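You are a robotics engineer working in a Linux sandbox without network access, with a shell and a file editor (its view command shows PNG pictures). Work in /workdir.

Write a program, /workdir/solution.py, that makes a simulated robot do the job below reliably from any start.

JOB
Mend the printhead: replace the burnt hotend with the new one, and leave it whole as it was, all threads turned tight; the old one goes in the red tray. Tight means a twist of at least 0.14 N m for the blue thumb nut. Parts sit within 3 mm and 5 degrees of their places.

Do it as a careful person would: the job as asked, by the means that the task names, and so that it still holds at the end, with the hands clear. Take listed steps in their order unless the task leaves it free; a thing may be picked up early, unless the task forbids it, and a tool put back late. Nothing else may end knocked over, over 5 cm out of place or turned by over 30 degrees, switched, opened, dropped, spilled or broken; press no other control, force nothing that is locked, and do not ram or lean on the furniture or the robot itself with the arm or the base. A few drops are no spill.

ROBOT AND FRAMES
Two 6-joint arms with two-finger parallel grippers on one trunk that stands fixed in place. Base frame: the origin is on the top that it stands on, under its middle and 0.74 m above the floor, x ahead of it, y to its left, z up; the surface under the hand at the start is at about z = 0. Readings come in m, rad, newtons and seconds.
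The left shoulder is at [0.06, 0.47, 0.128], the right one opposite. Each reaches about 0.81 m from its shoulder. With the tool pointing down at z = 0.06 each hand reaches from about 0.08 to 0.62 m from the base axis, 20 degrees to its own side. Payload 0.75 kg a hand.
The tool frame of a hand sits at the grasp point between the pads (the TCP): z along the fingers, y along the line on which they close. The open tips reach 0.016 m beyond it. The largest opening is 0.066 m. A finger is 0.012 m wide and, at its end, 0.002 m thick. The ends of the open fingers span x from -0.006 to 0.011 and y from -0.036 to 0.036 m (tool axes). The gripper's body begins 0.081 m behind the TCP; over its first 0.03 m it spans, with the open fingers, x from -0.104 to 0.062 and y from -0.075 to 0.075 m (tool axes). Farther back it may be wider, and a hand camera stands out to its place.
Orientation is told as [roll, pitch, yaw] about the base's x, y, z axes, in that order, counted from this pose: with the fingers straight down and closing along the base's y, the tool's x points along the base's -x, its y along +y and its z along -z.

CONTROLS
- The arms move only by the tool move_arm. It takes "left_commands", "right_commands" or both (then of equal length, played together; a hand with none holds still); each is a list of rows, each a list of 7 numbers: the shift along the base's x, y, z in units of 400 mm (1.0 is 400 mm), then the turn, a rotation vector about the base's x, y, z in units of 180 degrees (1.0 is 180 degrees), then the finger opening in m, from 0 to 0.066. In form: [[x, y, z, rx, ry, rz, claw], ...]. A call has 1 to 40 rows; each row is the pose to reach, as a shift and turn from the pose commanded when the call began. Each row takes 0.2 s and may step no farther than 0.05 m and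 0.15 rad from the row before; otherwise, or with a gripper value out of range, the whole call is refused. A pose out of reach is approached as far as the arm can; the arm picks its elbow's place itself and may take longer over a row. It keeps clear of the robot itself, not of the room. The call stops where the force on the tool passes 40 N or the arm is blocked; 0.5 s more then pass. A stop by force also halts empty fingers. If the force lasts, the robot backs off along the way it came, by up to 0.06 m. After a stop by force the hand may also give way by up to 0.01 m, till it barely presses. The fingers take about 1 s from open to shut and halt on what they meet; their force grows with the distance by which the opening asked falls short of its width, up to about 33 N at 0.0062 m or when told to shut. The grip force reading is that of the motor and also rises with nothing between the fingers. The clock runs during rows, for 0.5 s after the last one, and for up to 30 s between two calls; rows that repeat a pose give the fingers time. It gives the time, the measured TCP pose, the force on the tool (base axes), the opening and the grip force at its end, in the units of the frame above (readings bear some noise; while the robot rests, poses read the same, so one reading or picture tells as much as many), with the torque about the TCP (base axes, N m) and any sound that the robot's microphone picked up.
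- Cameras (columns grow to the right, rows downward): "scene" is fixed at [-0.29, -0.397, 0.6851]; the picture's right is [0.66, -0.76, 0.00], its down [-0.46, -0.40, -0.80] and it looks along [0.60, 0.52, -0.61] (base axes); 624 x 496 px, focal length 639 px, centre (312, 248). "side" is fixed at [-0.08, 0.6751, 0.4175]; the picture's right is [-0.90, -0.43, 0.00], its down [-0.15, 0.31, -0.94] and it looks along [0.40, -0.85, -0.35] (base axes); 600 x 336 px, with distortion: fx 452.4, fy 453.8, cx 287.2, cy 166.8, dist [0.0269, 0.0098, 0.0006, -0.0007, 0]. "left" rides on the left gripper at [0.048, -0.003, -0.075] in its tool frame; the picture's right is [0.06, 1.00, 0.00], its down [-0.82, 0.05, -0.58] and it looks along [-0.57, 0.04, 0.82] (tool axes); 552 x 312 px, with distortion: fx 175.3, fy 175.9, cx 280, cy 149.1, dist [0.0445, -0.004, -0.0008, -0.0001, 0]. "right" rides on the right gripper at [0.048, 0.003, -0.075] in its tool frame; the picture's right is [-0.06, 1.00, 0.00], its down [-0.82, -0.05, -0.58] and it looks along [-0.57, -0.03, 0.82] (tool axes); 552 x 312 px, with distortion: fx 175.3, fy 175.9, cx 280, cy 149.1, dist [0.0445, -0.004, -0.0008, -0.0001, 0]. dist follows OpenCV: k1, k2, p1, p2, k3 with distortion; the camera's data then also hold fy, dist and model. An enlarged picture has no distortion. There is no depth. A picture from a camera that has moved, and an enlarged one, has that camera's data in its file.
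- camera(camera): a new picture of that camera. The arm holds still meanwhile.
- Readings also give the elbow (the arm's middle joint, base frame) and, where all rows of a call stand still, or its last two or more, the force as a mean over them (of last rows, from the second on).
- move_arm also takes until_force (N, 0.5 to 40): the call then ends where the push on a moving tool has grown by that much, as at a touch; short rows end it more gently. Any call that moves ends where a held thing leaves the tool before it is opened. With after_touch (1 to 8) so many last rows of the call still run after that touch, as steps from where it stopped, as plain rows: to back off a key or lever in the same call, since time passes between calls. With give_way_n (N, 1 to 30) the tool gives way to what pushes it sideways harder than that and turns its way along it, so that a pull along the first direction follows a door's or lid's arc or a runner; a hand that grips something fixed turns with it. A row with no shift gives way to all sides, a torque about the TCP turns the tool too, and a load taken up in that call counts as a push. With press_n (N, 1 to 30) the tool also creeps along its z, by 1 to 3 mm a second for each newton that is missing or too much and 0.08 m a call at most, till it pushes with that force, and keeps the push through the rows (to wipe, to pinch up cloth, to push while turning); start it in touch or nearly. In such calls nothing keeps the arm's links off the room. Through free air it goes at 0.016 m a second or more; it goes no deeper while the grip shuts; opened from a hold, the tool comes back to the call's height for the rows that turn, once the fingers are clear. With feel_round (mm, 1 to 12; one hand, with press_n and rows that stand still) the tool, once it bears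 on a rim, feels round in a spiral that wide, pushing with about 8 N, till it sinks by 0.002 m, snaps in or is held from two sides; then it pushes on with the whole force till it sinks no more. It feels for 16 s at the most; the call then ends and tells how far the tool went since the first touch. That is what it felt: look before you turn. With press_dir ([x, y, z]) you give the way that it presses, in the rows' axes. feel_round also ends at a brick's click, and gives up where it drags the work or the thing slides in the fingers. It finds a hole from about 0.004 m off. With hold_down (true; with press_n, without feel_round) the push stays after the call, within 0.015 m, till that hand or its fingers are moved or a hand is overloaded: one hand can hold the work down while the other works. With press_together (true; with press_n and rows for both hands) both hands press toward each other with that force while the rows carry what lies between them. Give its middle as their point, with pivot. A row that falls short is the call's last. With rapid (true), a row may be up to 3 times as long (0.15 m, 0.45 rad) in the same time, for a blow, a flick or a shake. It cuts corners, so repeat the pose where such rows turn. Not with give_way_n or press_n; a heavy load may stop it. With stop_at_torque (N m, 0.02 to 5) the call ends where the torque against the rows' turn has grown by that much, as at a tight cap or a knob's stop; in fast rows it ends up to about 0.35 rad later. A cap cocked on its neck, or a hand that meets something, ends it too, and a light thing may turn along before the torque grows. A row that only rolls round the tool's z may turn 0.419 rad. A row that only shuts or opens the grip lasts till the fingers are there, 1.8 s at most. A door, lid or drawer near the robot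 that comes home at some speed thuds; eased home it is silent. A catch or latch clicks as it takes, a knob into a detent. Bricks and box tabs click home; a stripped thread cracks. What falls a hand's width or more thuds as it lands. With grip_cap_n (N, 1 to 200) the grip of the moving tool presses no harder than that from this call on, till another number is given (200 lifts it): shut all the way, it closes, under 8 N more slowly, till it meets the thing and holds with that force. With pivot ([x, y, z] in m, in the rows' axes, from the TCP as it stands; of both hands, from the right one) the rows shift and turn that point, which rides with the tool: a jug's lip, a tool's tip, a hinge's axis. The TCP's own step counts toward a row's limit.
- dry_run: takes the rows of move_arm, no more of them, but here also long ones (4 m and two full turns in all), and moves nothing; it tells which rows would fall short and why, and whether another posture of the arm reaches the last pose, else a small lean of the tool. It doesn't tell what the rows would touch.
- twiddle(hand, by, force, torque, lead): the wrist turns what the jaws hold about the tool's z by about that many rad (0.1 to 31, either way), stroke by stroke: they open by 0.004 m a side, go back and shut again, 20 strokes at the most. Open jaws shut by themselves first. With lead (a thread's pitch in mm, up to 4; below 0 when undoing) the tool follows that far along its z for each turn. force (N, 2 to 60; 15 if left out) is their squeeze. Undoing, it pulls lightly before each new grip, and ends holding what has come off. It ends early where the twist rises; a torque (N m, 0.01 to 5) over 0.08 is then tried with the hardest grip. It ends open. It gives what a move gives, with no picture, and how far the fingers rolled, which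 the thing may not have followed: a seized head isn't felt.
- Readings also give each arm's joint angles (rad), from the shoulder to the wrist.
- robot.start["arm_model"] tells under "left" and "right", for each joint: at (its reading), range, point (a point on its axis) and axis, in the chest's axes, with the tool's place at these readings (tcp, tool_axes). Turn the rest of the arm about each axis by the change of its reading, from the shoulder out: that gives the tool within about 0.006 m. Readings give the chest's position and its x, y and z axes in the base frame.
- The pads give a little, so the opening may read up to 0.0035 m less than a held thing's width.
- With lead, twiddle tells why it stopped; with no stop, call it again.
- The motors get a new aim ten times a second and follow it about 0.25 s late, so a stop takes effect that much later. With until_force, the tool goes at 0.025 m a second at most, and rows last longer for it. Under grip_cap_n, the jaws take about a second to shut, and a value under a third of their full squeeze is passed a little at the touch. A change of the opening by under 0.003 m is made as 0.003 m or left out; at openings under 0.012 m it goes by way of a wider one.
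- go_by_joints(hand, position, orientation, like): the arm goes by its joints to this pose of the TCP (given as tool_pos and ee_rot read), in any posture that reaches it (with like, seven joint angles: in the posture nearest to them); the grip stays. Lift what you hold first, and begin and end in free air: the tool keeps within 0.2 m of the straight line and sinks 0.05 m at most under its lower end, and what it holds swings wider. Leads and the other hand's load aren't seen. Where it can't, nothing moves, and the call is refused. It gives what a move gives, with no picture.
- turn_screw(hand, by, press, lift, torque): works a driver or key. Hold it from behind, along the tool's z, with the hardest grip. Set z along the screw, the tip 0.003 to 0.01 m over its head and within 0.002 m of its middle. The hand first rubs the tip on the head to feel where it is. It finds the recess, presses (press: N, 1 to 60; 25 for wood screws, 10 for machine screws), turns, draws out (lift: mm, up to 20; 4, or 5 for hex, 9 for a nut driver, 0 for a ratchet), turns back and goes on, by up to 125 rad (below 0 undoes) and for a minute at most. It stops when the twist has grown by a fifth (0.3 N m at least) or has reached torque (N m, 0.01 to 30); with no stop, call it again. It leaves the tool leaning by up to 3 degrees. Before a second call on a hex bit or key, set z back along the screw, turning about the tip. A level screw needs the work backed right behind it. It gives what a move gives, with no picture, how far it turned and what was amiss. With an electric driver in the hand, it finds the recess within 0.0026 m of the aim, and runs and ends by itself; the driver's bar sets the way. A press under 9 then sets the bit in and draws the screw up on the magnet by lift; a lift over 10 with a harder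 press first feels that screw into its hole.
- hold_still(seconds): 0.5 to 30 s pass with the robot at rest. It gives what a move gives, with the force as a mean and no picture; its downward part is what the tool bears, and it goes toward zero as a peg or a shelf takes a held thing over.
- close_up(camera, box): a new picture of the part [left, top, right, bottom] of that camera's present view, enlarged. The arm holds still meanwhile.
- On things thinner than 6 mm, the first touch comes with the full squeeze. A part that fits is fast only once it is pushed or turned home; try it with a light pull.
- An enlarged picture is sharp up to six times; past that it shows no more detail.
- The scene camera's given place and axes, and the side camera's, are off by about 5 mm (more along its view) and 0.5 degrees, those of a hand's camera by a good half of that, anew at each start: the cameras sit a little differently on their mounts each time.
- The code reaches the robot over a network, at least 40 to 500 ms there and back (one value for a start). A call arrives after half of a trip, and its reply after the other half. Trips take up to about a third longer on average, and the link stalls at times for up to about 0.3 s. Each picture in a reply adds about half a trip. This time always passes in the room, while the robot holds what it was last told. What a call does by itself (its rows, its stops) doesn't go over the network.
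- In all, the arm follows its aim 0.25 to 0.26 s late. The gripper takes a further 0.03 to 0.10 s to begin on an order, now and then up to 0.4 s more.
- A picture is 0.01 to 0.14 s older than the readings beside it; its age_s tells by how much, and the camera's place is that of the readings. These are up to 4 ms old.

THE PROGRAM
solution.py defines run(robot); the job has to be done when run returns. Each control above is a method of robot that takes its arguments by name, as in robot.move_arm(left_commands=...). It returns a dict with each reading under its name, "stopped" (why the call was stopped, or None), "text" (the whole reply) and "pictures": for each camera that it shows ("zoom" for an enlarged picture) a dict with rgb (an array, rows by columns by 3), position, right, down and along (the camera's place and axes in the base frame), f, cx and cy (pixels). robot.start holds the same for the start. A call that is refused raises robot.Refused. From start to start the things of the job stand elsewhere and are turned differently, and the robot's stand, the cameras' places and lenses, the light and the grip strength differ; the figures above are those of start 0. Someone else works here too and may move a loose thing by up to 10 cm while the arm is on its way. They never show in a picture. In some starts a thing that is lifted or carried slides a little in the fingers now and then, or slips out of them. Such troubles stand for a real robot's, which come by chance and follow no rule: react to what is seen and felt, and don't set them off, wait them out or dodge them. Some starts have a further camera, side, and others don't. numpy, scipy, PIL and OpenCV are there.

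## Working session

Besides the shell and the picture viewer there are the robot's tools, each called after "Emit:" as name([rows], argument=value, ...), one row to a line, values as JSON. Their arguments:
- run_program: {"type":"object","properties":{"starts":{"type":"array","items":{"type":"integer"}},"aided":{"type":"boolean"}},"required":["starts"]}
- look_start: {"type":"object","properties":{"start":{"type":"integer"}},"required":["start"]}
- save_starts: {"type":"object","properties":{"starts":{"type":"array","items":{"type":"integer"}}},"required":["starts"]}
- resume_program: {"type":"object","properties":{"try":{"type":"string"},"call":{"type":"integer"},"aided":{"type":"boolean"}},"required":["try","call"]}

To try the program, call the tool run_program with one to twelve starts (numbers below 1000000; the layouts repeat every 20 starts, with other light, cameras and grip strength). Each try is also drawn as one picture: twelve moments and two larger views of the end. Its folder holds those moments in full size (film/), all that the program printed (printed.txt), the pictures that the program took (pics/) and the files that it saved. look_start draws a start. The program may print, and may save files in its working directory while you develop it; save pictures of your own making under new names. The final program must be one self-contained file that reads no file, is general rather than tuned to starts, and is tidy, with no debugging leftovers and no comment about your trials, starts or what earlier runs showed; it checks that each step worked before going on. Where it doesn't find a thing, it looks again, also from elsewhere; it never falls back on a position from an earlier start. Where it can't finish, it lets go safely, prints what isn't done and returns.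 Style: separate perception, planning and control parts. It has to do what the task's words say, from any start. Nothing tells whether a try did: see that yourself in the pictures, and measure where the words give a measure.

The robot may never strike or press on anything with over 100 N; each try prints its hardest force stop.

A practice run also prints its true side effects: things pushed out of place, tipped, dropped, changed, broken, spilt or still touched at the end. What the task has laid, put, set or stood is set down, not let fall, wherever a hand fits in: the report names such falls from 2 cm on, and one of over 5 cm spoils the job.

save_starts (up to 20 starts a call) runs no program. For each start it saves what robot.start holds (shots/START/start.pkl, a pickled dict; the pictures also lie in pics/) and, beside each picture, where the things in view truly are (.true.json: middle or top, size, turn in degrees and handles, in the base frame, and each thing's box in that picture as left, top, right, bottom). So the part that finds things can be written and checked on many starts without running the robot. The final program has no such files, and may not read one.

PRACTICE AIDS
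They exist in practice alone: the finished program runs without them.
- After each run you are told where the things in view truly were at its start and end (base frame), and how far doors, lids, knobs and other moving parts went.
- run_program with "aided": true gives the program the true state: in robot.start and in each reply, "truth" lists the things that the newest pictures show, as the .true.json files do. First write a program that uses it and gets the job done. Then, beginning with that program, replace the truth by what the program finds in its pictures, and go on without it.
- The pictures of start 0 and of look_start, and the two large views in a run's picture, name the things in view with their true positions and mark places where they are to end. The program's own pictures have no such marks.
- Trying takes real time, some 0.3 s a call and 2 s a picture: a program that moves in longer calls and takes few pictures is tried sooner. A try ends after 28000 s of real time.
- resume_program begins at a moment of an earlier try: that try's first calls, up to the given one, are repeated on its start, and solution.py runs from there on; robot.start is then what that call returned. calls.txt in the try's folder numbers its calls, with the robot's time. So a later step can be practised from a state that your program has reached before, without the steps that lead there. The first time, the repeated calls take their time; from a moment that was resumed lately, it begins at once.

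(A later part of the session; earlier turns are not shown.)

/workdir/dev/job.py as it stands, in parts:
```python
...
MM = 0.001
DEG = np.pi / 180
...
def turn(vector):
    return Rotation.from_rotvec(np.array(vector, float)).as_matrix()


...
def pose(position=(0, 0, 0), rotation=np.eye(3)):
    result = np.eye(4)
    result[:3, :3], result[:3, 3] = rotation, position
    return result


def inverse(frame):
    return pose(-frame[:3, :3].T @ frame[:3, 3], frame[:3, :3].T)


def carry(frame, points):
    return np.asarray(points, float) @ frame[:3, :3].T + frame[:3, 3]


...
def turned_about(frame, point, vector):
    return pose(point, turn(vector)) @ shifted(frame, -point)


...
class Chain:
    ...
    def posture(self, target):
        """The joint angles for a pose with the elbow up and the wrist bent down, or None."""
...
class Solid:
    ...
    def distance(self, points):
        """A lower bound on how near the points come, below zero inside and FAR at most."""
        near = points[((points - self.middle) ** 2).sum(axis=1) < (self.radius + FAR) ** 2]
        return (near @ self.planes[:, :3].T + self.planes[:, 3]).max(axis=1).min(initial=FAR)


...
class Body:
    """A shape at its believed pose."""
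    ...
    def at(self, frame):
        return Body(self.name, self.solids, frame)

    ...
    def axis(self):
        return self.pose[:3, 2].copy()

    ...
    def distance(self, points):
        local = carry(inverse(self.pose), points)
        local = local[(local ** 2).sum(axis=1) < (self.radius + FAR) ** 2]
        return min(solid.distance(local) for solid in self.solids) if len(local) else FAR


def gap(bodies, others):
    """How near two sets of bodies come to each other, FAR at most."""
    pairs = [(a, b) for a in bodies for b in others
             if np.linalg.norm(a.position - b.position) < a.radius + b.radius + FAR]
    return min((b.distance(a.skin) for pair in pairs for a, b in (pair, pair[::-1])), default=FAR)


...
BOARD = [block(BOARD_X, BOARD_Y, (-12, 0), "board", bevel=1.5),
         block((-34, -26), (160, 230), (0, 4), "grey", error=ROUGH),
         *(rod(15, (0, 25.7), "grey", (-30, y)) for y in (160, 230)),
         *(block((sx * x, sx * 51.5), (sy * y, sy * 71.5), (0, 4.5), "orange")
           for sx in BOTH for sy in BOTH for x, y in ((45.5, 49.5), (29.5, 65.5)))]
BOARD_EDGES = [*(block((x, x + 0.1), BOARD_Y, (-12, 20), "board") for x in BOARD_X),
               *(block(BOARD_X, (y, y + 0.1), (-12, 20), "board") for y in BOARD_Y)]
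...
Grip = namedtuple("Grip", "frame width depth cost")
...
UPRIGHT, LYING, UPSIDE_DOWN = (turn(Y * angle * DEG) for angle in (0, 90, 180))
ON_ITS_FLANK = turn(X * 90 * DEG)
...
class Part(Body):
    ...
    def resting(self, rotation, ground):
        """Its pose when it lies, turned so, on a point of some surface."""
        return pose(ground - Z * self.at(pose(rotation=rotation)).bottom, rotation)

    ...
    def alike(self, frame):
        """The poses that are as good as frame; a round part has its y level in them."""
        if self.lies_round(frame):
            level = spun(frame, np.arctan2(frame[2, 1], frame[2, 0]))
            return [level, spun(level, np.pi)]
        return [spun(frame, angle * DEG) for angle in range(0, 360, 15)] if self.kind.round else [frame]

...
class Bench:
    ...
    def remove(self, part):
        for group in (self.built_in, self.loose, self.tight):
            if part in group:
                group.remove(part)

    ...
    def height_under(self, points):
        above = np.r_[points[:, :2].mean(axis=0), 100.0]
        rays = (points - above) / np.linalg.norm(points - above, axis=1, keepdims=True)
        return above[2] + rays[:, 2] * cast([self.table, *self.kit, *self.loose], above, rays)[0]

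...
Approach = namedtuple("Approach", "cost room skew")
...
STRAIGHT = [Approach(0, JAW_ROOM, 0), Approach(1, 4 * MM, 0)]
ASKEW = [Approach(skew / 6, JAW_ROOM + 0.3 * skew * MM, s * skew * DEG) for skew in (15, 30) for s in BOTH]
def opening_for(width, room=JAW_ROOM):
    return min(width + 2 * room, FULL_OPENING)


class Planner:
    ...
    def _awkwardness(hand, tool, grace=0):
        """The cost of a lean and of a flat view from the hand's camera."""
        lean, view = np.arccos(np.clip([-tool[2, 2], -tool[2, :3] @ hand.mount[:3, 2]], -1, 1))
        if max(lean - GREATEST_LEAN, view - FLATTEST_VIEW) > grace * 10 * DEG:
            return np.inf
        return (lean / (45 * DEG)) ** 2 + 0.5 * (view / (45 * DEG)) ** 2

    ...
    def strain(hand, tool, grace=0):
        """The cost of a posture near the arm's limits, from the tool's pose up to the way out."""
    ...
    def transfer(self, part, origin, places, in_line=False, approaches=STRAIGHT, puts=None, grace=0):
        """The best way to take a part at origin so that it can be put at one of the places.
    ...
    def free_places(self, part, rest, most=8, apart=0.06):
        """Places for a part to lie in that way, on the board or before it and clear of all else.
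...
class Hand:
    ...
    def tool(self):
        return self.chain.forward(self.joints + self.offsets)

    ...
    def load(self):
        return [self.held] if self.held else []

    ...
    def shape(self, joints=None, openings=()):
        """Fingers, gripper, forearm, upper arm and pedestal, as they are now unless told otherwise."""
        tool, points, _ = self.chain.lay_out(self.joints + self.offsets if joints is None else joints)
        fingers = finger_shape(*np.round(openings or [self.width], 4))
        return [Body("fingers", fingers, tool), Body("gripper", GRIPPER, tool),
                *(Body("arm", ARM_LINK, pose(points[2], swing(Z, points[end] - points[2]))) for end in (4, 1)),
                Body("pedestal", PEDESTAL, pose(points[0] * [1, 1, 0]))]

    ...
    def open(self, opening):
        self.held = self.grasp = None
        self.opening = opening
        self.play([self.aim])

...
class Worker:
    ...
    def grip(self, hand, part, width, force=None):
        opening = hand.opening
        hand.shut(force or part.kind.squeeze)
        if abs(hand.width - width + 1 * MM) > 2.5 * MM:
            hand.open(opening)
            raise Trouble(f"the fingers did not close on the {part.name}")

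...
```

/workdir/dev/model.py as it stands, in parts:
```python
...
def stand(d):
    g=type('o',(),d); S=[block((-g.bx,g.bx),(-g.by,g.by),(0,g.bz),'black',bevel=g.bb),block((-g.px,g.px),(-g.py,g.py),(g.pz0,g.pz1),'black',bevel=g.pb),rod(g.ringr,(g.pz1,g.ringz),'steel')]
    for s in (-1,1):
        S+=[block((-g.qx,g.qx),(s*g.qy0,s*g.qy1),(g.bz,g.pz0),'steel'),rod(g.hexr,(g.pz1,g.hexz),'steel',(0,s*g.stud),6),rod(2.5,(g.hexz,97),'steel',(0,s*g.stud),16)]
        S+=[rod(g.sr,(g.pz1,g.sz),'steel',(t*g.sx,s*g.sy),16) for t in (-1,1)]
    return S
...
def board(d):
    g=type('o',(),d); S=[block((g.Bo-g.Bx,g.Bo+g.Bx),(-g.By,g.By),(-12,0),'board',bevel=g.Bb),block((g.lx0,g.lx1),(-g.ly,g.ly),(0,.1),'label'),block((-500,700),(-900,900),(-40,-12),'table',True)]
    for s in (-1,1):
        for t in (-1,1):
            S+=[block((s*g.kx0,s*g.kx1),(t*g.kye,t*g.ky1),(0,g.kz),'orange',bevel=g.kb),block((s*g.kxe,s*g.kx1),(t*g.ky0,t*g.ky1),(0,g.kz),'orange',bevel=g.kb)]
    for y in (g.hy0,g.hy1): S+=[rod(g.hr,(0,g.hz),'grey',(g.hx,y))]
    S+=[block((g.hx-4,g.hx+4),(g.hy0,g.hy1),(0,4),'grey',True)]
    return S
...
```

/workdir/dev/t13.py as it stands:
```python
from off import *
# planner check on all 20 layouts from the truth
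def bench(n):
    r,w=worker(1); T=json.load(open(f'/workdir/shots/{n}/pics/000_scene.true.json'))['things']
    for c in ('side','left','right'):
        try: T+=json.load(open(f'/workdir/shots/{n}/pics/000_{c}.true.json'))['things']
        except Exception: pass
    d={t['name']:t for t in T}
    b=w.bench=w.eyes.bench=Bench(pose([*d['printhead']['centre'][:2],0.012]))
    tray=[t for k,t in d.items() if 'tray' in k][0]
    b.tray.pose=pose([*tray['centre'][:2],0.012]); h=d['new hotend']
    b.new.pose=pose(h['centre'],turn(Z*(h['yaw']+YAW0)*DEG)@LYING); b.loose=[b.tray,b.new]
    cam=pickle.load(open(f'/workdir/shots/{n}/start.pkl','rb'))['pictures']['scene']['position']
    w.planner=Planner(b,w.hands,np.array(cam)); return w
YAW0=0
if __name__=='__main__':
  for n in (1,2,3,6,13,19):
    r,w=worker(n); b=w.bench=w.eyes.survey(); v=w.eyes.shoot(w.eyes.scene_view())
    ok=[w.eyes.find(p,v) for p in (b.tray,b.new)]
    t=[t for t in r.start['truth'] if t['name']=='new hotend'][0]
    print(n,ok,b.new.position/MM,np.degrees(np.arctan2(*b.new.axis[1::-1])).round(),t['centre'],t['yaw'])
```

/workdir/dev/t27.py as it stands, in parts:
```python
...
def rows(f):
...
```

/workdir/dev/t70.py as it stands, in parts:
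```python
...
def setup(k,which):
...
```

```bash
cd /workdir; kill -- -$(cat /tmp/bash_jobs.1000/f345869b66e7/pid); cat dev/off.py | head -30; cat > dev/t71.py <<'E'
"""t71.py variant first last : hotends lying tight along an edge"""
from t70 import *
import job
def hard(k):
    w,part,d=setup(k,'new'); b=w.bench; rng=np.random.default_rng(1000+k); b.remove(part)
    o=[x for x in b.bodies if x not in (b.board,b.table)]+[Body('f',[*BOARD[1:],*BOARD_EDGES],b.board.pose)]
    home=pickle.load(open('/tmp/homes.pkl','rb'))[k%20]; level=0.0 if home[2]<.015 else 0.01
    for _ in range(5000):
        g=home+turn(Z*rng.uniform(0,7))@X*rng.uniform(.04,.1); g[2]=b.height_under(g[None])[0]
        fr=part.resting(turn(Z*(rng.integers(4)*90+rng.uniform(-12,12))*DEG)@LYING,g); d=gap([part.at(fr)],o)
        flank=max(min(x.distance([carry(fr,Z*z*MM)]) for x in o) for z in (-20,10))
        if g[2]<.013 and round(g[2],2)==level and g[0]>.0 and .001<d and flank<.02: part.pose=fr; break
    else: return None,None,None
    b.loose.append(part); return w,part,d
def one(a):
    k,var=a; w,part,d=hard(k)
    if w is None: return None
    b,P=w.bench,w.planner; t0=time.time(); out=[]
    pl=P.free_places(part,part.kind.rests[0])
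    base=list(part.kind.grips[:2]); stem=Grip(pose(Z*24*MM),12*MM,12*MM,6); shallow=[g._replace(depth=13.5*MM,cost=8) for g in base]
    narrow=[Approach(3,2.5*MM,0)]
    for name,grips,apps in [('base',base,STRAIGHT+ASKEW),('stem',[stem],STRAIGHT+ASKEW),('narrow',base,narrow),('shallow',shallow,STRAIGHT+ASKEW)]:
        part.kind=part.kind._replace(grips=grips); part.__dict__.pop('holds',None)
        T=P.transfer(part,part.pose,pl,approaches=apps,grace=1)
        if T.hand:
            room=P.room(T.hand,T.hand.chain.posture(T.tool),(T.width-2*MM,T.opening),[part])+1.5*MM
            out.append(f'{name} {T.cost:.1f}/w{T.width/MM:.0f}/o{T.opening/MM:.0f}/room{room/MM:.1f}')
        else: out.append(f'{name} FAIL')
    return k,f'{(part.position/MM).round().astype(int)[:2].tolist()} rel{((part.position-b.stand.position)/MM).round().astype(int)[:2].tolist()} y{np.degrees(np.arctan2(*part.axis[1::-1])):.0f} gap {d/MM:.0f}',*out,f'{time.time()-t0:.0f}s'
if __name__=='__main__':
    if not os.path.exists('/tmp/homes.pkl'):
        H=[]
        for n in range(20): H.append(bench(n).bench.new.position)
        pickle.dump(H,open('/tmp/homes.pkl','wb')); print(np.round(np.array(H)/MM))
    with Pool(2) as Q:
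        for r in Q.imap(one,[(k,0) for k in range(int(sys.argv[1]),int(sys.argv[2]))]):
            if r: print(*r,sep=' | ',flush=True)
E
cd dev; export OMP_NUM_THREADS=1 OPENBLAS_NUM_THREADS=1; timeout 560 python3 t71.py 0 40
```

```text
from h import *
import json,glob,h,job
def load(png):
    j=json.load(open(png[:-4]+'.json')); j['rgb']=np.array(Image.open(png).convert('RGB')); return j
class Fake:
    Refused=Exception
    def __init__(s,n,run):
        s.start=pickle.load(open(f'/workdir/shots/{n}/start.pkl','rb'))
        s.start['truth']=json.load(open(f'/workdir/shots/{n}/pics/000_scene.true.json'))['things']
        d=f'/workdir/runs/{run}_start{n}/pics/'
        s.pic=load(sorted(glob.glob(d+'*scene.png'))[-1]); s.zooms=[load(f) for f in sorted(glob.glob(d+'*zoom*.png'))]
    def camera(s,camera): return {'pictures':{'scene':s.pic}}
    def close_up(s,camera,box):
        mid=np.array([box[0]+box[2],box[1]+box[3]])/2; p=s.pic
        def centre(z): k=z['f']/p['f']; return np.array([(z['rgb'].shape[1]/2-z['cx'])/k+p['cx'],(z['rgb'].shape[0]/2-z['cy'])/k+p['cy']])
        return {'pictures':{'zoom':min(s.zooms,key=lambda z:np.linalg.norm(centre(z)-mid))}}
def worker(n,run='020'):
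    r=Tap(Fake(n,run)); w=Worker(r)
    for H in w.hands: H.joints=H.parking.copy()
    return r,w
FITS=[]
_run=Fit.run
def run(s,r):
    if s not in FITS: FITS.append(s)
    return _run(s,r)
Fit.run=run
[[201. 133.  23.]
 [272. -44.  23.]
 [207. -23.  25.]
 [180. 147.  23.]
 [220.  76.  23.]
 [221. 197.  23.]
 [240. 217.  25.]
 [219. -46.  23.]
 [207. 157.  23.]
 [146. 180.  23.]
 [224. 173.  23.]
 [ 76.  78.  11.]
 [148. 193.  11.]
 [ 28. 231.  11.]
 [228. 206.  23.]
 [215. -29.  23.]
 [217. 171.  23.]
 [228. 259.  24.]
 [261. 149.  23.]
 [104. 117.  11.]]
0 | [241, 105] rel[-44, 85] y-11 gap 1 | base 3.7/w16/o30/room5.9 | stem FAIL | narrow 6.7/w16/o21/room5.9 | shallow 10.0/w16/o30/room8.1 | 10s
1 | [317, -18] rel[32, -88] y3 gap 5 | base 9.3/w22/o36/room-1.5 | stem 16.9/w12/o44/room4.8 | narrow 10.9/w16/o21/room-0.3 | shallow 15.9/w22/o36/room-0.6 | 19s
2 | [160, 17] rel[-75, -53] y102 gap 5 | base 7.5/w16/o30/room2.9 | stem FAIL | narrow 9.7/w16/o21/room5.0 | shallow 14.0/w16/o30/room2.9 | 15s
3 | [171, 50] rel[-64, 80] y79 gap 3 | base 4.9/w22/o36/room3.8 | stem 10.6/w12/o26/room5.2 | narrow 7.9/w22/o27/room3.8 | shallow 12.1/w22/o36/room7.4 | 10s
4 | [227, 164] rel[-58, 194] y10 gap 1 | base 3.7/w16/o30/room5.6 | stem FAIL | narrow 6.7/w16/o21/room5.6 | shallow 10.1/w16/o30/room8.1 | 13s
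5 | [263, 173] rel[28, 103] y81 gap 1 | base 4.8/w16/o30/room4.6 | stem FAIL | narrow 7.8/w22/o27/room1.9 | shallow 11.3/w16/o30/room5.0 | 13s
6 | [285, 224] rel[0, 204] y-169 gap 1 | base 5.7/w16/o24/room3.9 | stem FAIL | narrow 7.4/w16/o21/room5.0 | shallow 12.1/w16/o24/room4.7 | 14s
7 | [173, -1] rel[-62, -71] y98 gap 1 | base 5.1/w16/o30/room5.3 | stem FAIL | narrow 8.1/w16/o21/room5.3 | shallow 11.2/w16/o30/room7.4 | 9s
8 | [206, 200] rel[-79, 230] y86 gap 4 | base 3.2/w16/o30/room5.6 | stem 9.5/w12/o26/room5.6 | narrow 6.2/w22/o27/room5.0 | shallow 9.5/w16/o30/room7.8 | 18s
9 | [195, 203] rel[-40, 133] y175 gap 2 | base 9.4/w22/o45/room1.4 | stem FAIL | narrow 13.7/w16/o21/room-1.4 | shallow 15.9/w22/o45/room2.0 | 15s
10 | [205, 215] rel[-80, 195] y91 gap 3 | base 3.5/w16/o30/room6.0 | stem 10.8/w12/o26/room5.6 | narrow 6.5/w16/o21/room6.0 | shallow 9.9/w16/o30/room6.9 | 14s
11 | [124, 14] rel[-111, -56] y-93 gap 4 | base FAIL | stem FAIL | narrow FAIL | shallow FAIL | 10s
12 | [174, 156] rel[-111, 136] y97 gap 4 | base 7.9/w22/o30/room-1.2 | stem 11.5/w12/o20/room5.2 | narrow 9.4/w22/o27/room-0.5 | shallow 14.3/w22/o30/room-0.1 | 16s
13 | [127, 244] rel[-108, 224] y-97 gap 1 | base FAIL | stem FAIL | narrow FAIL | shallow FAIL | 12s
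14 | [311, 224] rel[26, 204] y88 gap 3 | base 4.2/w22/o36/room4.1 | stem 9.7/w12/o26/room5.6 | narrow 7.2/w22/o27/room4.1 | shallow 10.7/w22/o36/room7.4 | 12s
15 | [263, -19] rel[28, -89] y176 gap 6 | base 6.4/w16/o30/room1.5 | stem FAIL | narrow 8.6/w16/o21/room3.2 | shallow 12.0/w16/o30/room3.9 | 11s
16 | [207, 235] rel[-78, 215] y-93 gap 5 | base 3.8/w22/o36/room4.3 | stem 10.9/w12/o26/room5.6 | narrow 6.8/w22/o27/room4.3 | shallow 10.5/w22/o36/room7.8 | 16s
17 | [316, 256] rel[81, 186] y-4 gap 12 | base 7.3/w16/o24/room1.2 | stem FAIL | narrow 8.6/w16/o21/room2.6 | shallow 13.5/w16/o24/room2.3 | 17s
18 | [204, 167] rel[-81, 147] y-93 gap 2 | base 4.0/w22/o36/room4.9 | stem 11.1/w12/o26/room5.6 | narrow 7.0/w22/o27/room4.9 | shallow 10.7/w22/o36/room7.8 | 17s
19 | [123, 37] rel[-112, -33] y92 gap 6 | base FAIL | stem FAIL | narrow FAIL | shallow FAIL | 10s
20 | [242, 106] rel[-43, 86] y-175 gap 3 | base 6.5/w22/o36/room-0.3 | stem 11.2/w12/o26/room5.6 | narrow 8.7/w22/o27/room0.4 | shallow 12.9/w22/o36/room1.0 | 11s
21 | [333, -17] rel[48, -87] y-169 gap 4 | base 6.2/w16/o30/room5.9 | stem 12.9/w12/o26/room0.9 | narrow 9.2/w16/o21/room5.9 | shallow 12.8/w16/o30/room6.7 | 11s
22 | [167, 3] rel[-68, -67] y101 gap 5 | base 6.6/w16/o30/room4.8 | stem 16.8/w12/o35/room-0.7 | narrow 9.4/w16/o21/room5.3 | shallow 12.9/w16/o30/room5.6 | 14s
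23 | [153, 69] rel[-82, 99] y-92 gap 2 | base 5.3/w16/o30/room5.3 | stem FAIL | narrow 8.3/w16/o21/room5.3 | shallow 11.4/w16/o30/room7.2 | 9s
24 | [206, 36] rel[-79, 66] y99 gap 2 | base 4.7/w22/o36/room4.5 | stem 11.3/w12/o26/room5.6 | narrow 7.7/w22/o27/room4.5 | shallow 11.0/w16/o30/room7.3 | 12s
25 | [238, 149] rel[3, 79] y7 gap 2 | base FAIL | stem 12.8/w12/o26/room-0.1 | narrow FAIL | shallow FAIL | 15s
26 | [207, 283] rel[-78, 263] y91 gap 5 | base 3.1/w22/o36/room4.6 | stem 9.7/w12/o26/room5.6 | narrow 6.1/w22/o27/room4.6 | shallow 9.7/w22/o36/room7.4 | 18s
27 | [163, 35] rel[-72, -35] y-78 gap 7 | base 8.4/w22/o30/room0.6 | stem 13.3/w12/o20/room3.1 | narrow 10.4/w22/o27/room0.6 | shallow 14.9/w22/o30/room1.2 | 15s
28 | [205, 72] rel[-80, 102] y88 gap 4 | base 3.7/w22/o36/room5.0 | stem 9.8/w12/o26/room5.6 | narrow 6.7/w22/o27/room5.0 | shallow 10.2/w16/o30/room7.8 | 21s
29 | [155, 246] rel[-80, 176] y81 gap 3 | base 3.6/w22/o36/room4.6 | stem 10.4/w12/o26/room4.9 | narrow 6.6/w22/o27/room4.6 | shallow 10.4/w22/o36/room8.1 | 19s
30 | [204, 128] rel[-81, 108] y90 gap 3 | base 4.0/w22/o36/room4.3 | stem 10.9/w12/o26/room5.6 | narrow 7.0/w22/o27/room4.3 | shallow 10.6/w16/o30/room7.4 | 19s
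31 | [124, 15] rel[-111, -55] y-95 gap 5 | base FAIL | stem FAIL | narrow FAIL | shallow FAIL | 13s
32 | [176, 250] rel[-109, 230] y-84 gap 2 | base 7.1/w16/o24/room0.3 | stem FAIL | narrow 8.4/w16/o21/room1.4 | shallow 13.3/w16/o24/room1.1 | 18s
33 | [123, 243] rel[-112, 223] y83 gap 4 | base 6.5/w16/o24/room2.5 | stem 14.0/w12/o20/room-0.5 | narrow 8.1/w16/o21/room4.1 | shallow 12.7/w16/o24/room3.5 | 10s
34 | [243, 109] rel[-42, 89] y-2 gap 6 | base 5.3/w16/o30/room4.2 | stem FAIL | narrow 8.0/w16/o21/room5.3 | shallow 11.7/w16/o30/room5.0 | 15s
35 | [270, -14] rel[35, -84] y1 gap 2 | base 9.5/w22/o30/room-0.7 | stem 12.3/w12/o26/room3.7 | narrow 11.3/w22/o27/room-0.5 | shallow 15.6/w22/o30/room0.8 | 21s
36 | [250, 106] rel[-35, 86] y-172 gap 2 | base 8.9/w22/o30/room-1.2 | stem 11.8/w12/o26/room3.5 | narrow 10.4/w22/o27/room-0.4 | shallow 15.2/w22/o30/room0.4 | 23s
37 | [158, 307] rel[-77, 237] y-90 gap 7 | base 4.4/w16/o30/room5.9 | stem 10.6/w12/o26/room5.6 | narrow 6.6/w22/o27/room4.6 | shallow 10.9/w16/o30/room8.3 | 19s
38 | [205, 96] rel[-80, 76] y96 gap 2 | base 4.3/w22/o36/room5.0 | stem 10.9/w12/o26/room5.6 | narrow 7.3/w22/o27/room5.0 | shallow 11.3/w22/o36/room8.2 | 19s
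39 | [123, 66] rel[-112, -4] y86 gap 4 | base FAIL | stem FAIL | narrow FAIL | shallow FAIL | 14s
```

```bash
cd /workdir/dev; export OMP_NUM_THREADS=1 OPENBLAS_NUM_THREADS=1; cat > t72.py <<'E'
"""t72.py k... : end-to-end grip for the hard ones"""
from t71 import *
def one(k):
    if k==311:
        w,part,d=setup(11,'new'); part.pose=part.resting(turn(Z*79*DEG)@LYING,np.array([.124,.157,0]))
    elif k<0: w,part,d=setup(-k,'new')
    else: w,part,d=hard(k)
    b,P=w.bench,w.planner; t0=time.time(); out=[]
    pl=P.free_places(part,part.kind.rests[0])
    for dep in (10,):
      for grace in (0,1):
        part.kind=part.kind._replace(grips=[Grip(pose(rotation=ON_ITS_FLANK),61*MM,dep*MM,0)]); part.__dict__.pop('holds',None)
        T=P.transfer(part,part.pose,pl,approaches=STRAIGHT[:1],grace=grace)
        if T.hand:
            room=P.room(T.hand,T.hand.chain.posture(T.tool),(T.width-2*MM,T.opening),[part])+1.5*MM
            out.append(f'g{grace} {T.hand.side} {T.cost:.1f}/lean{np.degrees(np.arccos(-T.tool[2,2])):.0f}/room{room/MM:.1f}')
        else: out.append(f'g{grace} FAIL')
    return k,f'{(part.position/MM).round().astype(int)[:2].tolist()} y{np.degrees(np.arctan2(*part.axis[1::-1])):.0f} gap {d/MM:.0f}',len(part.holds),*out,f'{time.time()-t0:.0f}s'
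if __name__=='__main__':
    with Pool(2) as Q:
        for r in Q.imap(one,map(int,sys.argv[1:])): print(*r,sep=' | ',flush=True)
E
timeout 560 python3 t72.py 311 11 13 19 25 31 39 1 9 12 20 27 32 35 36 -19 -31 -35 -6 -13 -14 -39 -71 -72; sed -n 130,325p ../src/50_bench.py
```

```text
311 | [124, 157] y79 gap 2 | 72 | g0 FAIL | g1 FAIL | 6s
11 | [124, 14] y-93 gap 4 | 72 | g0 FAIL | g1 FAIL | 6s
13 | [127, 244] y-97 gap 1 | 72 | g0 left 5.8/lean5/room2.1 | g1 left 5.8/lean5/room2.1 | 7s
19 | [123, 37] y92 gap 6 | 72 | g0 FAIL | g1 FAIL | 7s
25 | [238, 149] y7 gap 2 | 72 | g0 FAIL | g1 left 4.8/lean5/room0.8 | 8s
31 | [124, 15] y-95 gap 5 | 72 | g0 FAIL | g1 FAIL | 6s
39 | [123, 66] y86 gap 4 | 72 | g0 FAIL | g1 FAIL | 6s
1 | [317, -18] y3 gap 5 | 72 | g0 right 3.3/lean20/room3.9 | g1 right 3.3/lean20/room3.9 | 9s
9 | [195, 203] y175 gap 2 | 72 | g0 left 2.7/lean0/room4.9 | g1 left 2.7/lean0/room4.9 | 7s
12 | [174, 156] y97 gap 4 | 72 | g0 left 3.9/lean5/room4.3 | g1 left 3.9/lean5/room4.3 | 9s
20 | [242, 106] y-175 gap 3 | 72 | g0 left 3.0/lean10/room4.3 | g1 left 3.0/lean10/room4.3 | 7s
27 | [163, 35] y-78 gap 7 | 72 | g0 FAIL | g1 FAIL | 5s
32 | [176, 250] y-84 gap 2 | 72 | g0 left 4.2/lean0/room3.7 | g1 left 4.2/lean0/room3.7 | 9s
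35 | [270, -14] y1 gap 2 | 72 | g0 right 3.9/lean10/room4.3 | g1 right 3.9/lean10/room4.3 | 10s
36 | [250, 106] y-172 gap 2 | 72 | g0 left 4.5/lean10/room4.3 | g1 left 4.5/lean10/room4.3 | 11s
-19 | [10, 136] y110 gap 30 | 72 | g0 FAIL | g1 FAIL | 5s
-31 | [120, 80] y-90 gap 9 | 72 | g0 FAIL | g1 left 7.7/lean15/room2.2 | 6s
-35 | [258, -14] y0 gap 2 | 72 | g0 right 4.1/lean15/room3.8 | g1 right 4.1/lean15/room3.8 | 9s
-6 | [281, 157] y43 gap 2 | 72 | g0 FAIL | g1 FAIL | 5s
-13 | [17, 274] y20 gap 30 | 72 | g0 FAIL | g1 FAIL | 5s
-14 | [283, 178] y-78 gap 1 | 72 | g0 left 3.7/lean0/room4.9 | g1 left 3.7/lean0/room4.9 | 14s
-39 | [37, 91] y54 gap 21 | 72 | g0 FAIL | g1 FAIL | 5s
-71 | [62, 148] y-55 gap 30 | 72 | g0 FAIL | g1 FAIL | 7s
-72 | [120, 160] y117 gap 30 | 72 | g0 left 3.9/lean15/room4.1 | g1 left 3.9/lean15/room4.1 | 8s
            bench = Bench(frame)
            seen = View("scene", view.pictures[:1], view.pose, [*view.blinds, bench.trunk])
            fit = Fit([seen], [bench.table, *bench.kit], {seen: slack(5, 0.6), bench.board: slack(20, 8, 0, 0)},
                      {bench.board: [*bench.kit, bench.leaflet]}).run([0.02, 0.012, 0.006, 0.003])
            if fit.confirms([bench.board], share=0.4):
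                self.enlarge(seen, bench.cover.position - Z * 0.03, 0.08)
                fit.free[bench.stand], fit.riders[bench.stand] = IN_BRACKETS, bench.built_in
                if fit.run([0.004, 0.002]).confirms([bench.stand], share=0.45):
                    self.bench, self.scene_camera = bench, seen.pose
                    return bench
        raise Trouble("the printhead is not in sight")

    def resurvey(self):
        """Follows the board and the printhead, in case they were pushed."""
        bench = self.bench
        view = self.enlarge(self.shoot(self.scene_view()), bench.stand.position + Z * 0.04, 0.09)
        Fit([view], bench.bodies, {bench.board: slack(3, 1, 0, 0), bench.stand: slack(3, 3, 0.3, 0.5)},
            {bench.stand: bench.built_in}).run([0.012, 0.006, 0.003, 0.002])

    @staticmethod
    def _guess_benches(view):
        """Likely frames of the stand under each orange patch, the best first."""
        evidence = Evidence(view, [Body("table", TABLE, pose()), Body("trunk", TRUNK, pose())])
        shifts, guesses = lattice(0.02, 0.004), []
        for ray in evidence.patches("orange", 5, 0.06):
            top = view.position + ray * (BOARD_THICKNESS + COVER_SEAT[2, 3] + 0.01 - view.position[2]) / ray[2]
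            for yaw in np.arange(0, 360, 10) * DEG:
                bench = Bench(pose((*top[:2], BOARD_THICKNESS), turn(Z * yaw)))
                ratings = (evidence.rate(bench.kit, top - Z * 0.04, 0.08, shifts)
                           + 0.2 * evidence.rate([bench.table, *bench.kit], top - Z * 0.04, 0.25, shifts))
                guesses.append((ratings.max(), shifted(bench.board.pose, shifts[ratings.argmax()])))
        return [frame for _, frame in sorted(guesses, key=lambda guess: -guess[0])[:8]]

    def _match(self, part, guesses, leeway, views, scene, reaches=(0.004, 0.0025, 0.0015)):
        """Fits the part alone, from each guess, to views whose places are known; tells the best."""
        others = [body for body in scene if body is not part]
        views = [View(view.name, view.pictures, view.pose, [*view.blinds, *others]) for view in views]
        matches = []
        for guess in guesses:
            body = part.at(guess)
            fit = Fit(views, [body], {body: leeway}).run(reaches)
            matches.append(Match(*fit.support([body]), body.pose))
        return max(matches, key=lambda match: match.merit)

    def still_there(self, part):
        """False if the scene camera should see a part where it is believed, and does not."""
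        view = self.enlarge(self.scene_view(), part.position, part.radius)
        leeway = BUILT_IN if part in self.bench.built_in else RESTING
        match = self._match(part, [part.pose], leeway, [view], self.bench.bodies, (0.005, 0.002))
        if match.holds():
            part.pose = match.pose
        return match.holds() or match.total < 20

    def find_seated(self, part):
        """Seeks a part at its seat and just above, and puts it among the built-in ones."""
        bench = self.bench
        if part.seat is None or any(other.seat is part.seat for other in bench.built_in):
            return False
        view = self.enlarge(self.scene_view(), bench.seat(part)[:3, 3], part.radius + 0.01)
        guesses = [shifted(bench.seat(part), Z * rise * MM) for rise in (0, 4, 8)]
        match = self._match(part, guesses, BUILT_IN, [view], bench.bodies)
        if match.holds(0.68):
            part.pose = match.pose
            bench.built_in.append(part)
        return part in bench.built_in

    def find(self, part, view):
        """Seeks a part all over a view's first picture and puts it among the loose ones."""
        bodies = self.bench.bodies
        evidence = Evidence(view, bodies)
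        groups = [self._guess_poses(part, evidence, ray) for ray in evidence.patches(part.kind.paint, 10, part.radius)]
        for guesses in sorted(filter(None, groups), key=lambda group: -group[0][0])[:4]:
            frames = [frame for _, frame in guesses]
            close = self.enlarge(View(view.name, [], view.pose, view.blinds), frames[0][:3, 3], 1.5 * part.radius)
            frame = self._identify(part, frames, close)
            if frame is not None and not any(within(frame, other, slack(3, 8)) for other in self.refuted):
                part.pose = max(frame, spun(frame, np.pi), key=lambda option: option[:3, 1] @ part.pose[:3, 1])
                self.bench.loose.append(part)
                return True
        return False

    def _identify(self, part, guesses, view):
        """The pose in which a close-up shows a part, lying much as guessed or propped on something, or None."""
        def match(frames, leeway):
            return self._match(part, frames, leeway, [view], self.bench.bodies, (0.008, 0.004, 0.002))

        def grounded(frame):
            ray = frame[:3, 3] - view.position
            return shifted(frame, ray * (part.at(best.pose).bottom - part.at(frame).bottom) / ray[2])

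        best, share = match(guesses, RESTING), 0.5
        if not best.holds(0.75):
            tilts = [turn(Z * yaw) @ X * angle * DEG for angle in (18, 38) for yaw in np.arange(0, 360, 60) * DEG]
            propped = match([grounded(turned_about(frame, frame[:3, 3], tilt))
                             for frame in (best.pose, *guesses[:2]) for tilt in tilts], PROPPED)
            propped = match([grounded(propped.pose)], PROPPED)
            if propped.merit > best.merit + 12:
                best, share = propped, 0.65
        size = part.radius * view.pictures[0].focal[0] / np.linalg.norm(guesses[0][:3, 3] - view.position)
        if not best.holds(share, 1.5 * size / Outline.SPACING):
            return None
        return self._right_way_round(part, best.pose, [view], self.bench.bodies)

    def find_again(self, hand, part):
        """Seeks a loose part, from where the hand is, after it did not show where it was believed."""
        self.bench.remove(part)
        self.refuted += [part.pose, spun(part.pose, np.pi)]
        self.find(part, self.shoot(self.hand_view(hand)))

    def _guess_poses(self, part, evidence, ray):
        """The likeliest poses of a part that shows in this ray, with their ratings."""
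        shifts, guesses = lattice(0.8 * part.radius, 0.08 * part.radius), []
        for rest in part.kind.rests:
            lift = part.resting(rest, np.zeros(3))[2, 3]
            yaws = [0] if part.stands_round(rest) else np.arange(0, 360, 15) * DEG
            found = []
            for ground, yaw in itertools.product(self.bench.grounds(evidence.view.position, ray, lift), yaws):
                frame = pose(ground + Z * lift, turn(Z * yaw) @ rest)
                ratings = evidence.rate([part.at(frame)], frame[:3, 3], part.radius, shifts, part.kind.paint)
                found.append((ratings.max(), shifted(frame, shifts[ratings.argmax()])))
            guesses += sorted(found, key=lambda guess: -guess[0])[:3]
        return sorted((guess for guess in guesses if guess[0] > 0), key=lambda guess: -guess[0])

    def calibrate(self, hand):
        """Finds where the camera sits on the hand, from its picture of the fingertips."""
        view = self.enlarge(self.hand_view(hand), carry(hand.tool, Z * FINGERTIP / 2), 0.026)
        fingers = view.blinds.pop()
        ground = Body("ground", [block((-900, 900), (-900, 900), (100, 110), "board", error=ROUGH)], hand.tool)
        fit = Fit([view], [fingers, ground], {view: slack(3, 0.3)}).run([0.008, 0.004, 0.002, 0.001])
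        if not fit.confirms([fingers], share=0.6):
            raise Trouble("the hand's camera does not show its fingertips")
        hand.mount, hand.calibrated = inverse(hand.tool) @ view.pose, True

    def look(self, hand, part=None, leeway=IN_HAND):
        """Measures where the hand is, and a part that may be off by the leeway.

        Raises Trouble if the bench or the part does not show where it was believed.
        """
        bench, near, far = self.bench, self.shoot(self.hand_view(hand)), self.scene_view()
        fingers = near.blinds.pop()
        far.blinds = [*hand.partner.shape(), *hand.shape()[1:]]
        before = {body: body.pose for body in (*bench.bodies, fingers, *hand.load)}
        shift, tilt = hand.doubt()
        riders = {near: [fingers, *hand.load], bench.stand: bench.built_in}
        fit = Fit([near], before, {near: slack(shift, tilt)}, riders)
        if part in bench.loose:
            fit.free[part] = leeway
        if tilt > 1.2:
            fit.search(near, tilt * 2.3 * DEG).run([0.012])
        fit.run([0.006])
        if part:
            self.enlarge(near, part.position, part.radius + 0.012)
            fit.views.append(self.enlarge(far, part.position, 0.05))
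            if part is hand.held:
                if fit.support(bench.bodies)[0] < 100:
                    fit.run([0.016, 0.01, 0.006])
                seen_twice = len(Outline(far, far.pictures[0], [part], set(before) - {part})) > 15
                leeway = leeway if seen_twice else SLIDING
                part.pose = self._find_in_fingers(hand, fit.views, before, leeway)
            elif part in bench.loose:
                part.pose = self._right_way_round(part, part.pose, fit.views, before)
            fit.free.update({far: FIXED_CAMERA, bench.stand: IN_BRACKETS, part: leeway})
        fit.run([0.004, 0.0025, 0.0015])
        good, total = fit.support(bench.bodies, near)
        if good < 0.3 * total - 10:
            for body, frame in before.items():
                body.pose = frame
            hand.seen_at = None
            raise Trouble("the bench does not look as expected")
        seen = part is None or fit.confirms([part])
        hand.correct(near.pose @ inverse(hand.mount), seen and good > max(60, 0.6 * total), seen and part is hand.held)
        if not seen:
            part.pose = before[part]
            raise Trouble(f"the {part.name} is not where it was expected")
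        if part in bench.loose and part.stands_round(part.pose):
            bench.settle(part)

    def _right_way_round(self, part, frame, views, scene):
        if part.stands_round(frame):
            return frame
        kept, turned = (self._match(part, [guess], RESTING, views, scene) for guess in (frame, part.end_for_end(frame)))
        return turned.pose if turned.merit > kept.merit + 5 else frame

    def _find_in_fingers(self, hand, views, scene, leeway):
        """The pose of a held part, which may have slid down between the pads, swung round them or be askew."""
        part, closing, pads = hand.held, hand.tool[:3, 1], carry(hand.tool, PADS)
        slides = [unit(closing * closing[2] - Z) * depth * MM for depth in (0, 5, 10)]
        shifts = [*slides, *(s * part.axis * 5 * MM for s in BOTH)]
        best = self._match(part, [shifted(part.pose, shift) for shift in shifts], leeway, views, scene)
        if best.holds(0.78):
            return best.pose
        turns = [*(closing * angle for angle in np.arange(-90, 91, 15) * DEG),
                 *(np.cross(closing, part.axis) * s * angle * DEG for angle in (15, 30) for s in BOTH)]
        guesses = [shifted(turned_about(part.pose, pads, vector), slide) for vector in turns for slide in slides]
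        other = self._match(part, guesses, slack(4, 10), views, scene, (0.007, 0.004, 0.0025, 0.0015))
        return other.pose if other.merit > best.merit + 8 * best.holds(0.55) else best.pose
```

```bash
cd /workdir/dev; export OMP_NUM_THREADS=1 OPENBLAS_NUM_THREADS=1; cat > t73.py <<'E'
from t71 import *
for k in (311,11,39):
    if k==311:
        w,part,d=setup(11,'new'); part.pose=part.resting(turn(Z*79*DEG)@LYING,np.array([.124,.157,0]))
    else: w,part,d=hard(k)
    b,P=w.bench,w.planner; print(k,part.position/MM,[(x.name,(x.position/MM).round()) for x in b.loose])
    part.kind=part.kind._replace(grips=[Grip(pose(rotation=ON_ITS_FLANK),61*MM,10*MM,0)]); part.__dict__.pop('holds',None)
    for H in w.hands:
      for hold in part.holds:
        for fr in part.alike(part.pose)[:1]:
          for flip in (0,1):
            tool=fr@inverse(hold.pose)
            if flip: tool=turned_about(tool,part.position,tool[:3,2]*np.pi)
            if -tool[2,2]<.7 or tool[0,2]>0.01 or round(hold.pitch/DEG)%10: continue
            st=P.strain(H,tool,1); j=H.chain.posture(tool)
            if j is None or (H.side=='right' and k!=11): continue
            f,g,fo,_,pe=H.shape(j,(.059,.066)); things=[x for x in b.bodies if x is not part]
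            near=min(things,key=lambda x:gap([f],[x]))
            print(H.side,flip,'lean',round(np.degrees(np.arccos(-tool[2,2]))),'awk %.1f'%P._awkwardness(H,tool,1),'strain %.1f'%st,j.round(2),'f %.1f'%(gap([f],things)/MM),near.name,'g %.0f'%(gap([g,fo],things)/MM),'trunk %.0f'%(gap([f,g,fo],[b.trunk])/MM))
E
python3 t73.py
```

```text
311 [124. 157.  11.] [('tray', array([ 220., -135.,   12.])), ('thumb nut', array([230., 178.,  19.])), ('thumb nut', array([182., 178.,  19.])), ('fan cover', array([302., 202.,  27.])), ('new hotend', array([124., 157.,  11.]))]
left 0 lean 0 awk 0.3 strain inf [1.4 0.1 2.2 0.  0.8 1.2] f 2.9 board g 14 trunk 30
left 1 lean 0 awk 0.3 strain inf [ 1.4  0.1  2.2 -0.   0.8 -2. ] f 2.2 board g 30 trunk 30
left 0 lean 10 awk 0.2 strain 0.7 [1.3 0.2 2.1 0.2 0.9 0.9] f 1.9 board g 1 trunk 30
left 1 lean 10 awk 0.6 strain 0.8 [ 1.3  0.2  2.1  0.2  0.9 -2.2] f 1.7 board g 17 trunk 30
left 0 lean 20 awk 0.3 strain 0.0 [1.2 0.2 2.  0.3 1.1 0.8] f 1.1 board g -2 trunk 30
left 1 lean 20 awk 0.9 strain 0.1 [ 1.2  0.2  2.1  0.3  1.1 -2.3] f 1.2 board g 5 trunk 30
left 0 lean 30 awk 0.5 strain 0.0 [1.1 0.3 2.  0.4 1.2 0.7] f -0.2 board g -11 trunk 30
left 1 lean 30 awk 1.5 strain 0.1 [ 1.1  0.3  2.   0.4  1.2 -2.5] f 1.3 board g 2 trunk 30
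left 0 lean 40 awk 0.8 strain 0.0 [1.  0.4 1.9 0.5 1.3 0.6] f -1.1 board g -18 trunk 30
left 1 lean 40 awk 2.2 strain 0.1 [ 1.1  0.4  1.9  0.5  1.3 -2.5] f -0.7 board g -4 trunk 30
11 [124.4  14.3  10.9] [('tray', array([ 220., -135.,   12.])), ('thumb nut', array([230., 178.,  19.])), ('thumb nut', array([182., 178.,  19.])), ('fan cover', array([302., 202.,  27.])), ('new hotend', array([124.,  14.,  11.]))]
left 0 lean 40 awk 2.2 strain 0.6 [ 1.2  0.7  1.4  0.6  1.4 -2.2] f 1.9 board g -9 trunk 30
left 1 lean 40 awk 0.8 strain 0.6 [1.2 0.7 1.4 0.6 1.4 0.9] f -0.6 printhead g -15 trunk 30
left 0 lean 30 awk 1.5 strain 0.8 [ 1.2  0.6  1.4  0.5  1.3 -2.1] f 2.8 table g -5 trunk 30
left 1 lean 30 awk 0.5 strain 0.7 [1.2 0.6 1.4 0.5 1.3 1. ] f 2.8 board g -9 trunk 30
left 0 lean 20 awk 0.9 strain 1.2 [ 1.3  0.6  1.5  0.3  1.2 -2. ] f 3.3 table g -3 trunk 30
left 1 lean 20 awk 0.3 strain 1.1 [1.3 0.6 1.5 0.3 1.2 1.1] f 3.9 table g -3 trunk 30
left 0 lean 10 awk 0.6 strain inf [ 1.4  0.5  1.5  0.2  1.1 -1.9] f 4.0 table g 8 trunk 8
left 1 lean 10 awk 0.2 strain inf [1.4 0.5 1.5 0.2 1.1 1.2] f 4.3 table g -2 trunk 30
left 0 lean 0 awk 0.3 strain inf [ 1.4  0.5  1.6 -0.   1.1 -1.8] f 5.0 table g -13 trunk -13
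left 1 lean 0 awk 0.3 strain inf [1.4 0.5 1.6 0.  1.1 1.4] f 4.9 table g 14 trunk 19
right 0 lean 40 awk 2.2 strain 0.8 [ 1.2  0.8  1.3  0.7  1.4 -2.1] f 1.9 board g -9 trunk 30
right 1 lean 40 awk 0.8 strain 0.8 [1.2 0.8 1.3 0.7 1.4 1. ] f -0.6 printhead g -15 trunk 30
right 0 lean 30 awk 1.5 strain 1.2 [ 1.2  0.7  1.3  0.5  1.3 -2. ] f 2.8 table g -5 trunk 30
right 1 lean 30 awk 0.5 strain 1.1 [1.2 0.7 1.3 0.5 1.3 1.1] f 2.8 board g -9 trunk 30
right 0 lean 20 awk 0.9 strain 1.6 [ 1.3  0.6  1.4  0.4  1.2 -1.9] f 3.3 table g -3 trunk 30
right 1 lean 20 awk 0.3 strain 1.5 [1.3 0.6 1.4 0.4 1.2 1.2] f 3.9 table g -3 trunk 30
right 0 lean 10 awk 0.6 strain inf [ 1.4  0.6  1.4  0.2  1.2 -1.8] f 4.0 table g 8 trunk 8
right 1 lean 10 awk 0.2 strain inf [1.4 0.6 1.4 0.2 1.2 1.3] f 4.3 table g -2 trunk 30
right 0 lean 0 awk 0.3 strain inf [ 1.4  0.6  1.4 -0.   1.1 -1.6] f 4.9 table g -13 trunk -13
right 1 lean 0 awk 0.3 strain inf [1.4 0.6 1.4 0.  1.1 1.5] f 4.9 table g 14 trunk 19
39 [123.4  66.2  10.9] [('tray', array([ 220., -135.,   12.])), ('thumb nut', array([242., 178.,  19.])), ('thumb nut', array([290., 178.,  19.])), ('fan cover', array([290., 238.,  27.])), ('new hotend', array([123.,  66.,  11.]))]
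left 0 lean 0 awk 0.3 strain inf [1.4 0.4 1.8 0.  1.  1.3] f 4.9 table g 14 trunk 30
left 1 lean 0 awk 0.3 strain inf [ 1.4  0.3  1.8 -0.   1.  -1.8] f 4.9 table g 9 trunk 9
left 0 lean 10 awk 0.2 strain inf [1.3 0.4 1.8 0.2 1.1 1.1] f 4.3 table g 0 trunk 30
left 1 lean 10 awk 0.6 strain inf [ 1.3  0.4  1.8  0.2  1.1 -2. ] f 4.0 table g 11 trunk 25
left 0 lean 20 awk 0.3 strain 0.6 [1.2 0.4 1.7 0.3 1.1 1. ] f 3.9 table g -3 trunk 30
left 1 lean 20 awk 0.9 strain 0.7 [ 1.3  0.4  1.7  0.3  1.1 -2.1] f 3.3 table g -2 trunk 30
left 0 lean 30 awk 0.5 strain 0.1 [1.2 0.5 1.7 0.5 1.3 0.9] f 2.8 board g -11 trunk 30
left 1 lean 30 awk 1.5 strain 0.2 [ 1.2  0.5  1.7  0.5  1.3 -2.2] f 2.8 table g -8 trunk 30
left 0 lean 40 awk 0.8 strain 0.1 [1.1 0.6 1.6 0.6 1.4 0.8] f -0.9 printhead g -20 trunk 30
left 1 lean 40 awk 2.2 strain 0.1 [ 1.1  0.6  1.6  0.6  1.4 -2.3] f 1.8 board g -9 trunk 30
```

```bash
cd /workdir/dev; export OMP_NUM_THREADS=1 OPENBLAS_NUM_THREADS=1; cat > t74.py <<'E'
from t71 import *
for yaw in (259,79):
    w,part,d=setup(11,'new'); part.pose=part.resting(turn(Z*yaw*DEG)@LYING,np.array([.124,.157,0]))
    b,P=w.bench,w.planner; print('yaw',yaw,part.axis.round(2),'gap',gap([part],[b.board])/MM)
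    base=list(part.kind.grips[:2]); stem=Grip(pose(Z*24*MM),12*MM,12*MM,6)
    part.kind=part.kind._replace(grips=[*base,stem]); part.__dict__.pop('holds',None)
    H=w.hands[0]; rows=[]
    for hold in part.holds:
      for ap in STRAIGHT+ASKEW+[Approach(0,2.5*MM,0),Approach(0,5*MM,15*DEG),Approach(0,5*MM,-15*DEG)]:
        for fr in part.alike(turned_about(part.pose,(part.pose@hold.grip.frame)[:3,3],Z*ap.skew)):
            tool=fr@inverse(hold.pose)
            if P._awkwardness(H,tool,1)==np.inf or P.strain(H,tool,1)==np.inf: continue
            j=H.chain.posture(tool)
            f,g,fo,_,pe=H.shape(j,(hold.grip.width-.002,opening_for(hold.grip.width,ap.room))); things=[x for x in b.bodies if x is not part]
            near=min(things,key=lambda x:gap([f],[x]))
            a,c,t=gap([f],things)/MM,gap([g,fo],things)/MM,gap([f,g,fo],[b.trunk])/MM
            rows.append((min(a-1.5,c-8,t-22),f'w{hold.grip.width/MM:.0f} pitch {hold.pitch/DEG:.0f} room {ap.room/MM:.1f} skew {ap.skew/DEG:.0f} f {a:.1f} {near.name} g {c:.0f} trunk {t:.0f}'))
    for r in sorted(rows,reverse=True)[:10]: print('%.1f'%r[0],r[1])
E
python3 t74.py
```

```text
yaw 259 [-0.2 -1.   0. ] gap 3.5703248640381045
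-2.9 w22 pitch 110 room 2.5 skew 0 f -1.4 board g 30 trunk 30
-3.0 w22 pitch -110 room 2.5 skew 0 f -1.5 board g 30 trunk 30
-3.2 w16 pitch 100 room 2.5 skew 0 f -1.7 board g 30 trunk 30
-3.3 w22 pitch -135 room 2.5 skew 0 f -1.8 board g 9 trunk 30
-3.3 w22 pitch 115 room 2.5 skew 0 f -1.8 board g 18 trunk 30
-3.3 w22 pitch 110 room 4.0 skew 0 f -1.8 board g 30 trunk 30
-3.4 w22 pitch -130 room 2.5 skew 0 f -1.9 board g 15 trunk 30
-3.4 w22 pitch 125 room 2.5 skew 0 f -1.9 board g 14 trunk 30
-3.4 w16 pitch -100 room 2.5 skew 0 f -1.9 board g 30 trunk 30
-3.4 w22 pitch 120 room 2.5 skew 0 f -1.9 board g 14 trunk 30
yaw 79 [0.2 1.  0. ] gap 1.9120249221585284
1.3 w16 pitch -70 room 2.5 skew 0 f 2.8 board g 30 trunk 30
1.2 w16 pitch 70 room 2.5 skew 0 f 2.7 board g 30 trunk 30
1.2 w16 pitch 65 room 2.5 skew 0 f 2.7 board g 30 trunk 30
0.8 w16 pitch 60 room 2.5 skew 0 f 2.3 board g 30 trunk 30
0.3 w16 pitch -60 room 2.5 skew 0 f 1.8 board g 15 trunk 30
0.1 w16 pitch 70 room 4.0 skew 0 f 1.6 board g 30 trunk 30
0.1 w16 pitch -70 room 4.0 skew 0 f 1.6 board g 30 trunk 30
-0.4 w16 pitch -75 room 5.0 skew -15 f 1.1 board g 25 trunk 30
-0.4 w16 pitch 65 room 4.0 skew 0 f 1.1 board g 30 trunk 30
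-0.4 w16 pitch 75 room 5.0 skew -15 f 1.1 board g 24 trunk 30
```

```bash
cd /workdir/runs/039_start311; ls pics | tail -12; tail -30 calls.txt | cut -c1-150
```

```text
424_zoom.json
424_zoom.png
425_zoom.json
425_zoom.png
426_zoom.json
426_zoom.png
427_zoom.json
427_zoom.png
428_zoom.json
428_zoom.png
429_zoom.json
429_zoom.png
358 782.2 s close_up
359 782.8 s close_up
360 783.5 s close_up
361 784.1 s close_up
362 784.8 s close_up
363 785.4 s close_up
364 816.1 s camera
365 816.7 s close_up
366 817.5 s close_up
367 818.2 s close_up
368 818.9 s close_up
369 819.5 s close_up
370 820.2 s close_up
371 820.9 s close_up
372 851.5 s camera
373 852.1 s close_up
374 852.9 s close_up
375 853.5 s close_up
376 854.2 s close_up
377 854.9 s close_up
378 855.6 s close_up
379 856.2 s close_up
380 886.9 s camera
381 887.5 s close_up
382 888.5 s close_up
383 889.2 s close_up
384 889.9 s close_up
385 890.7 s close_up
386 891.3 s close_up
387 892.0 s close_up
```

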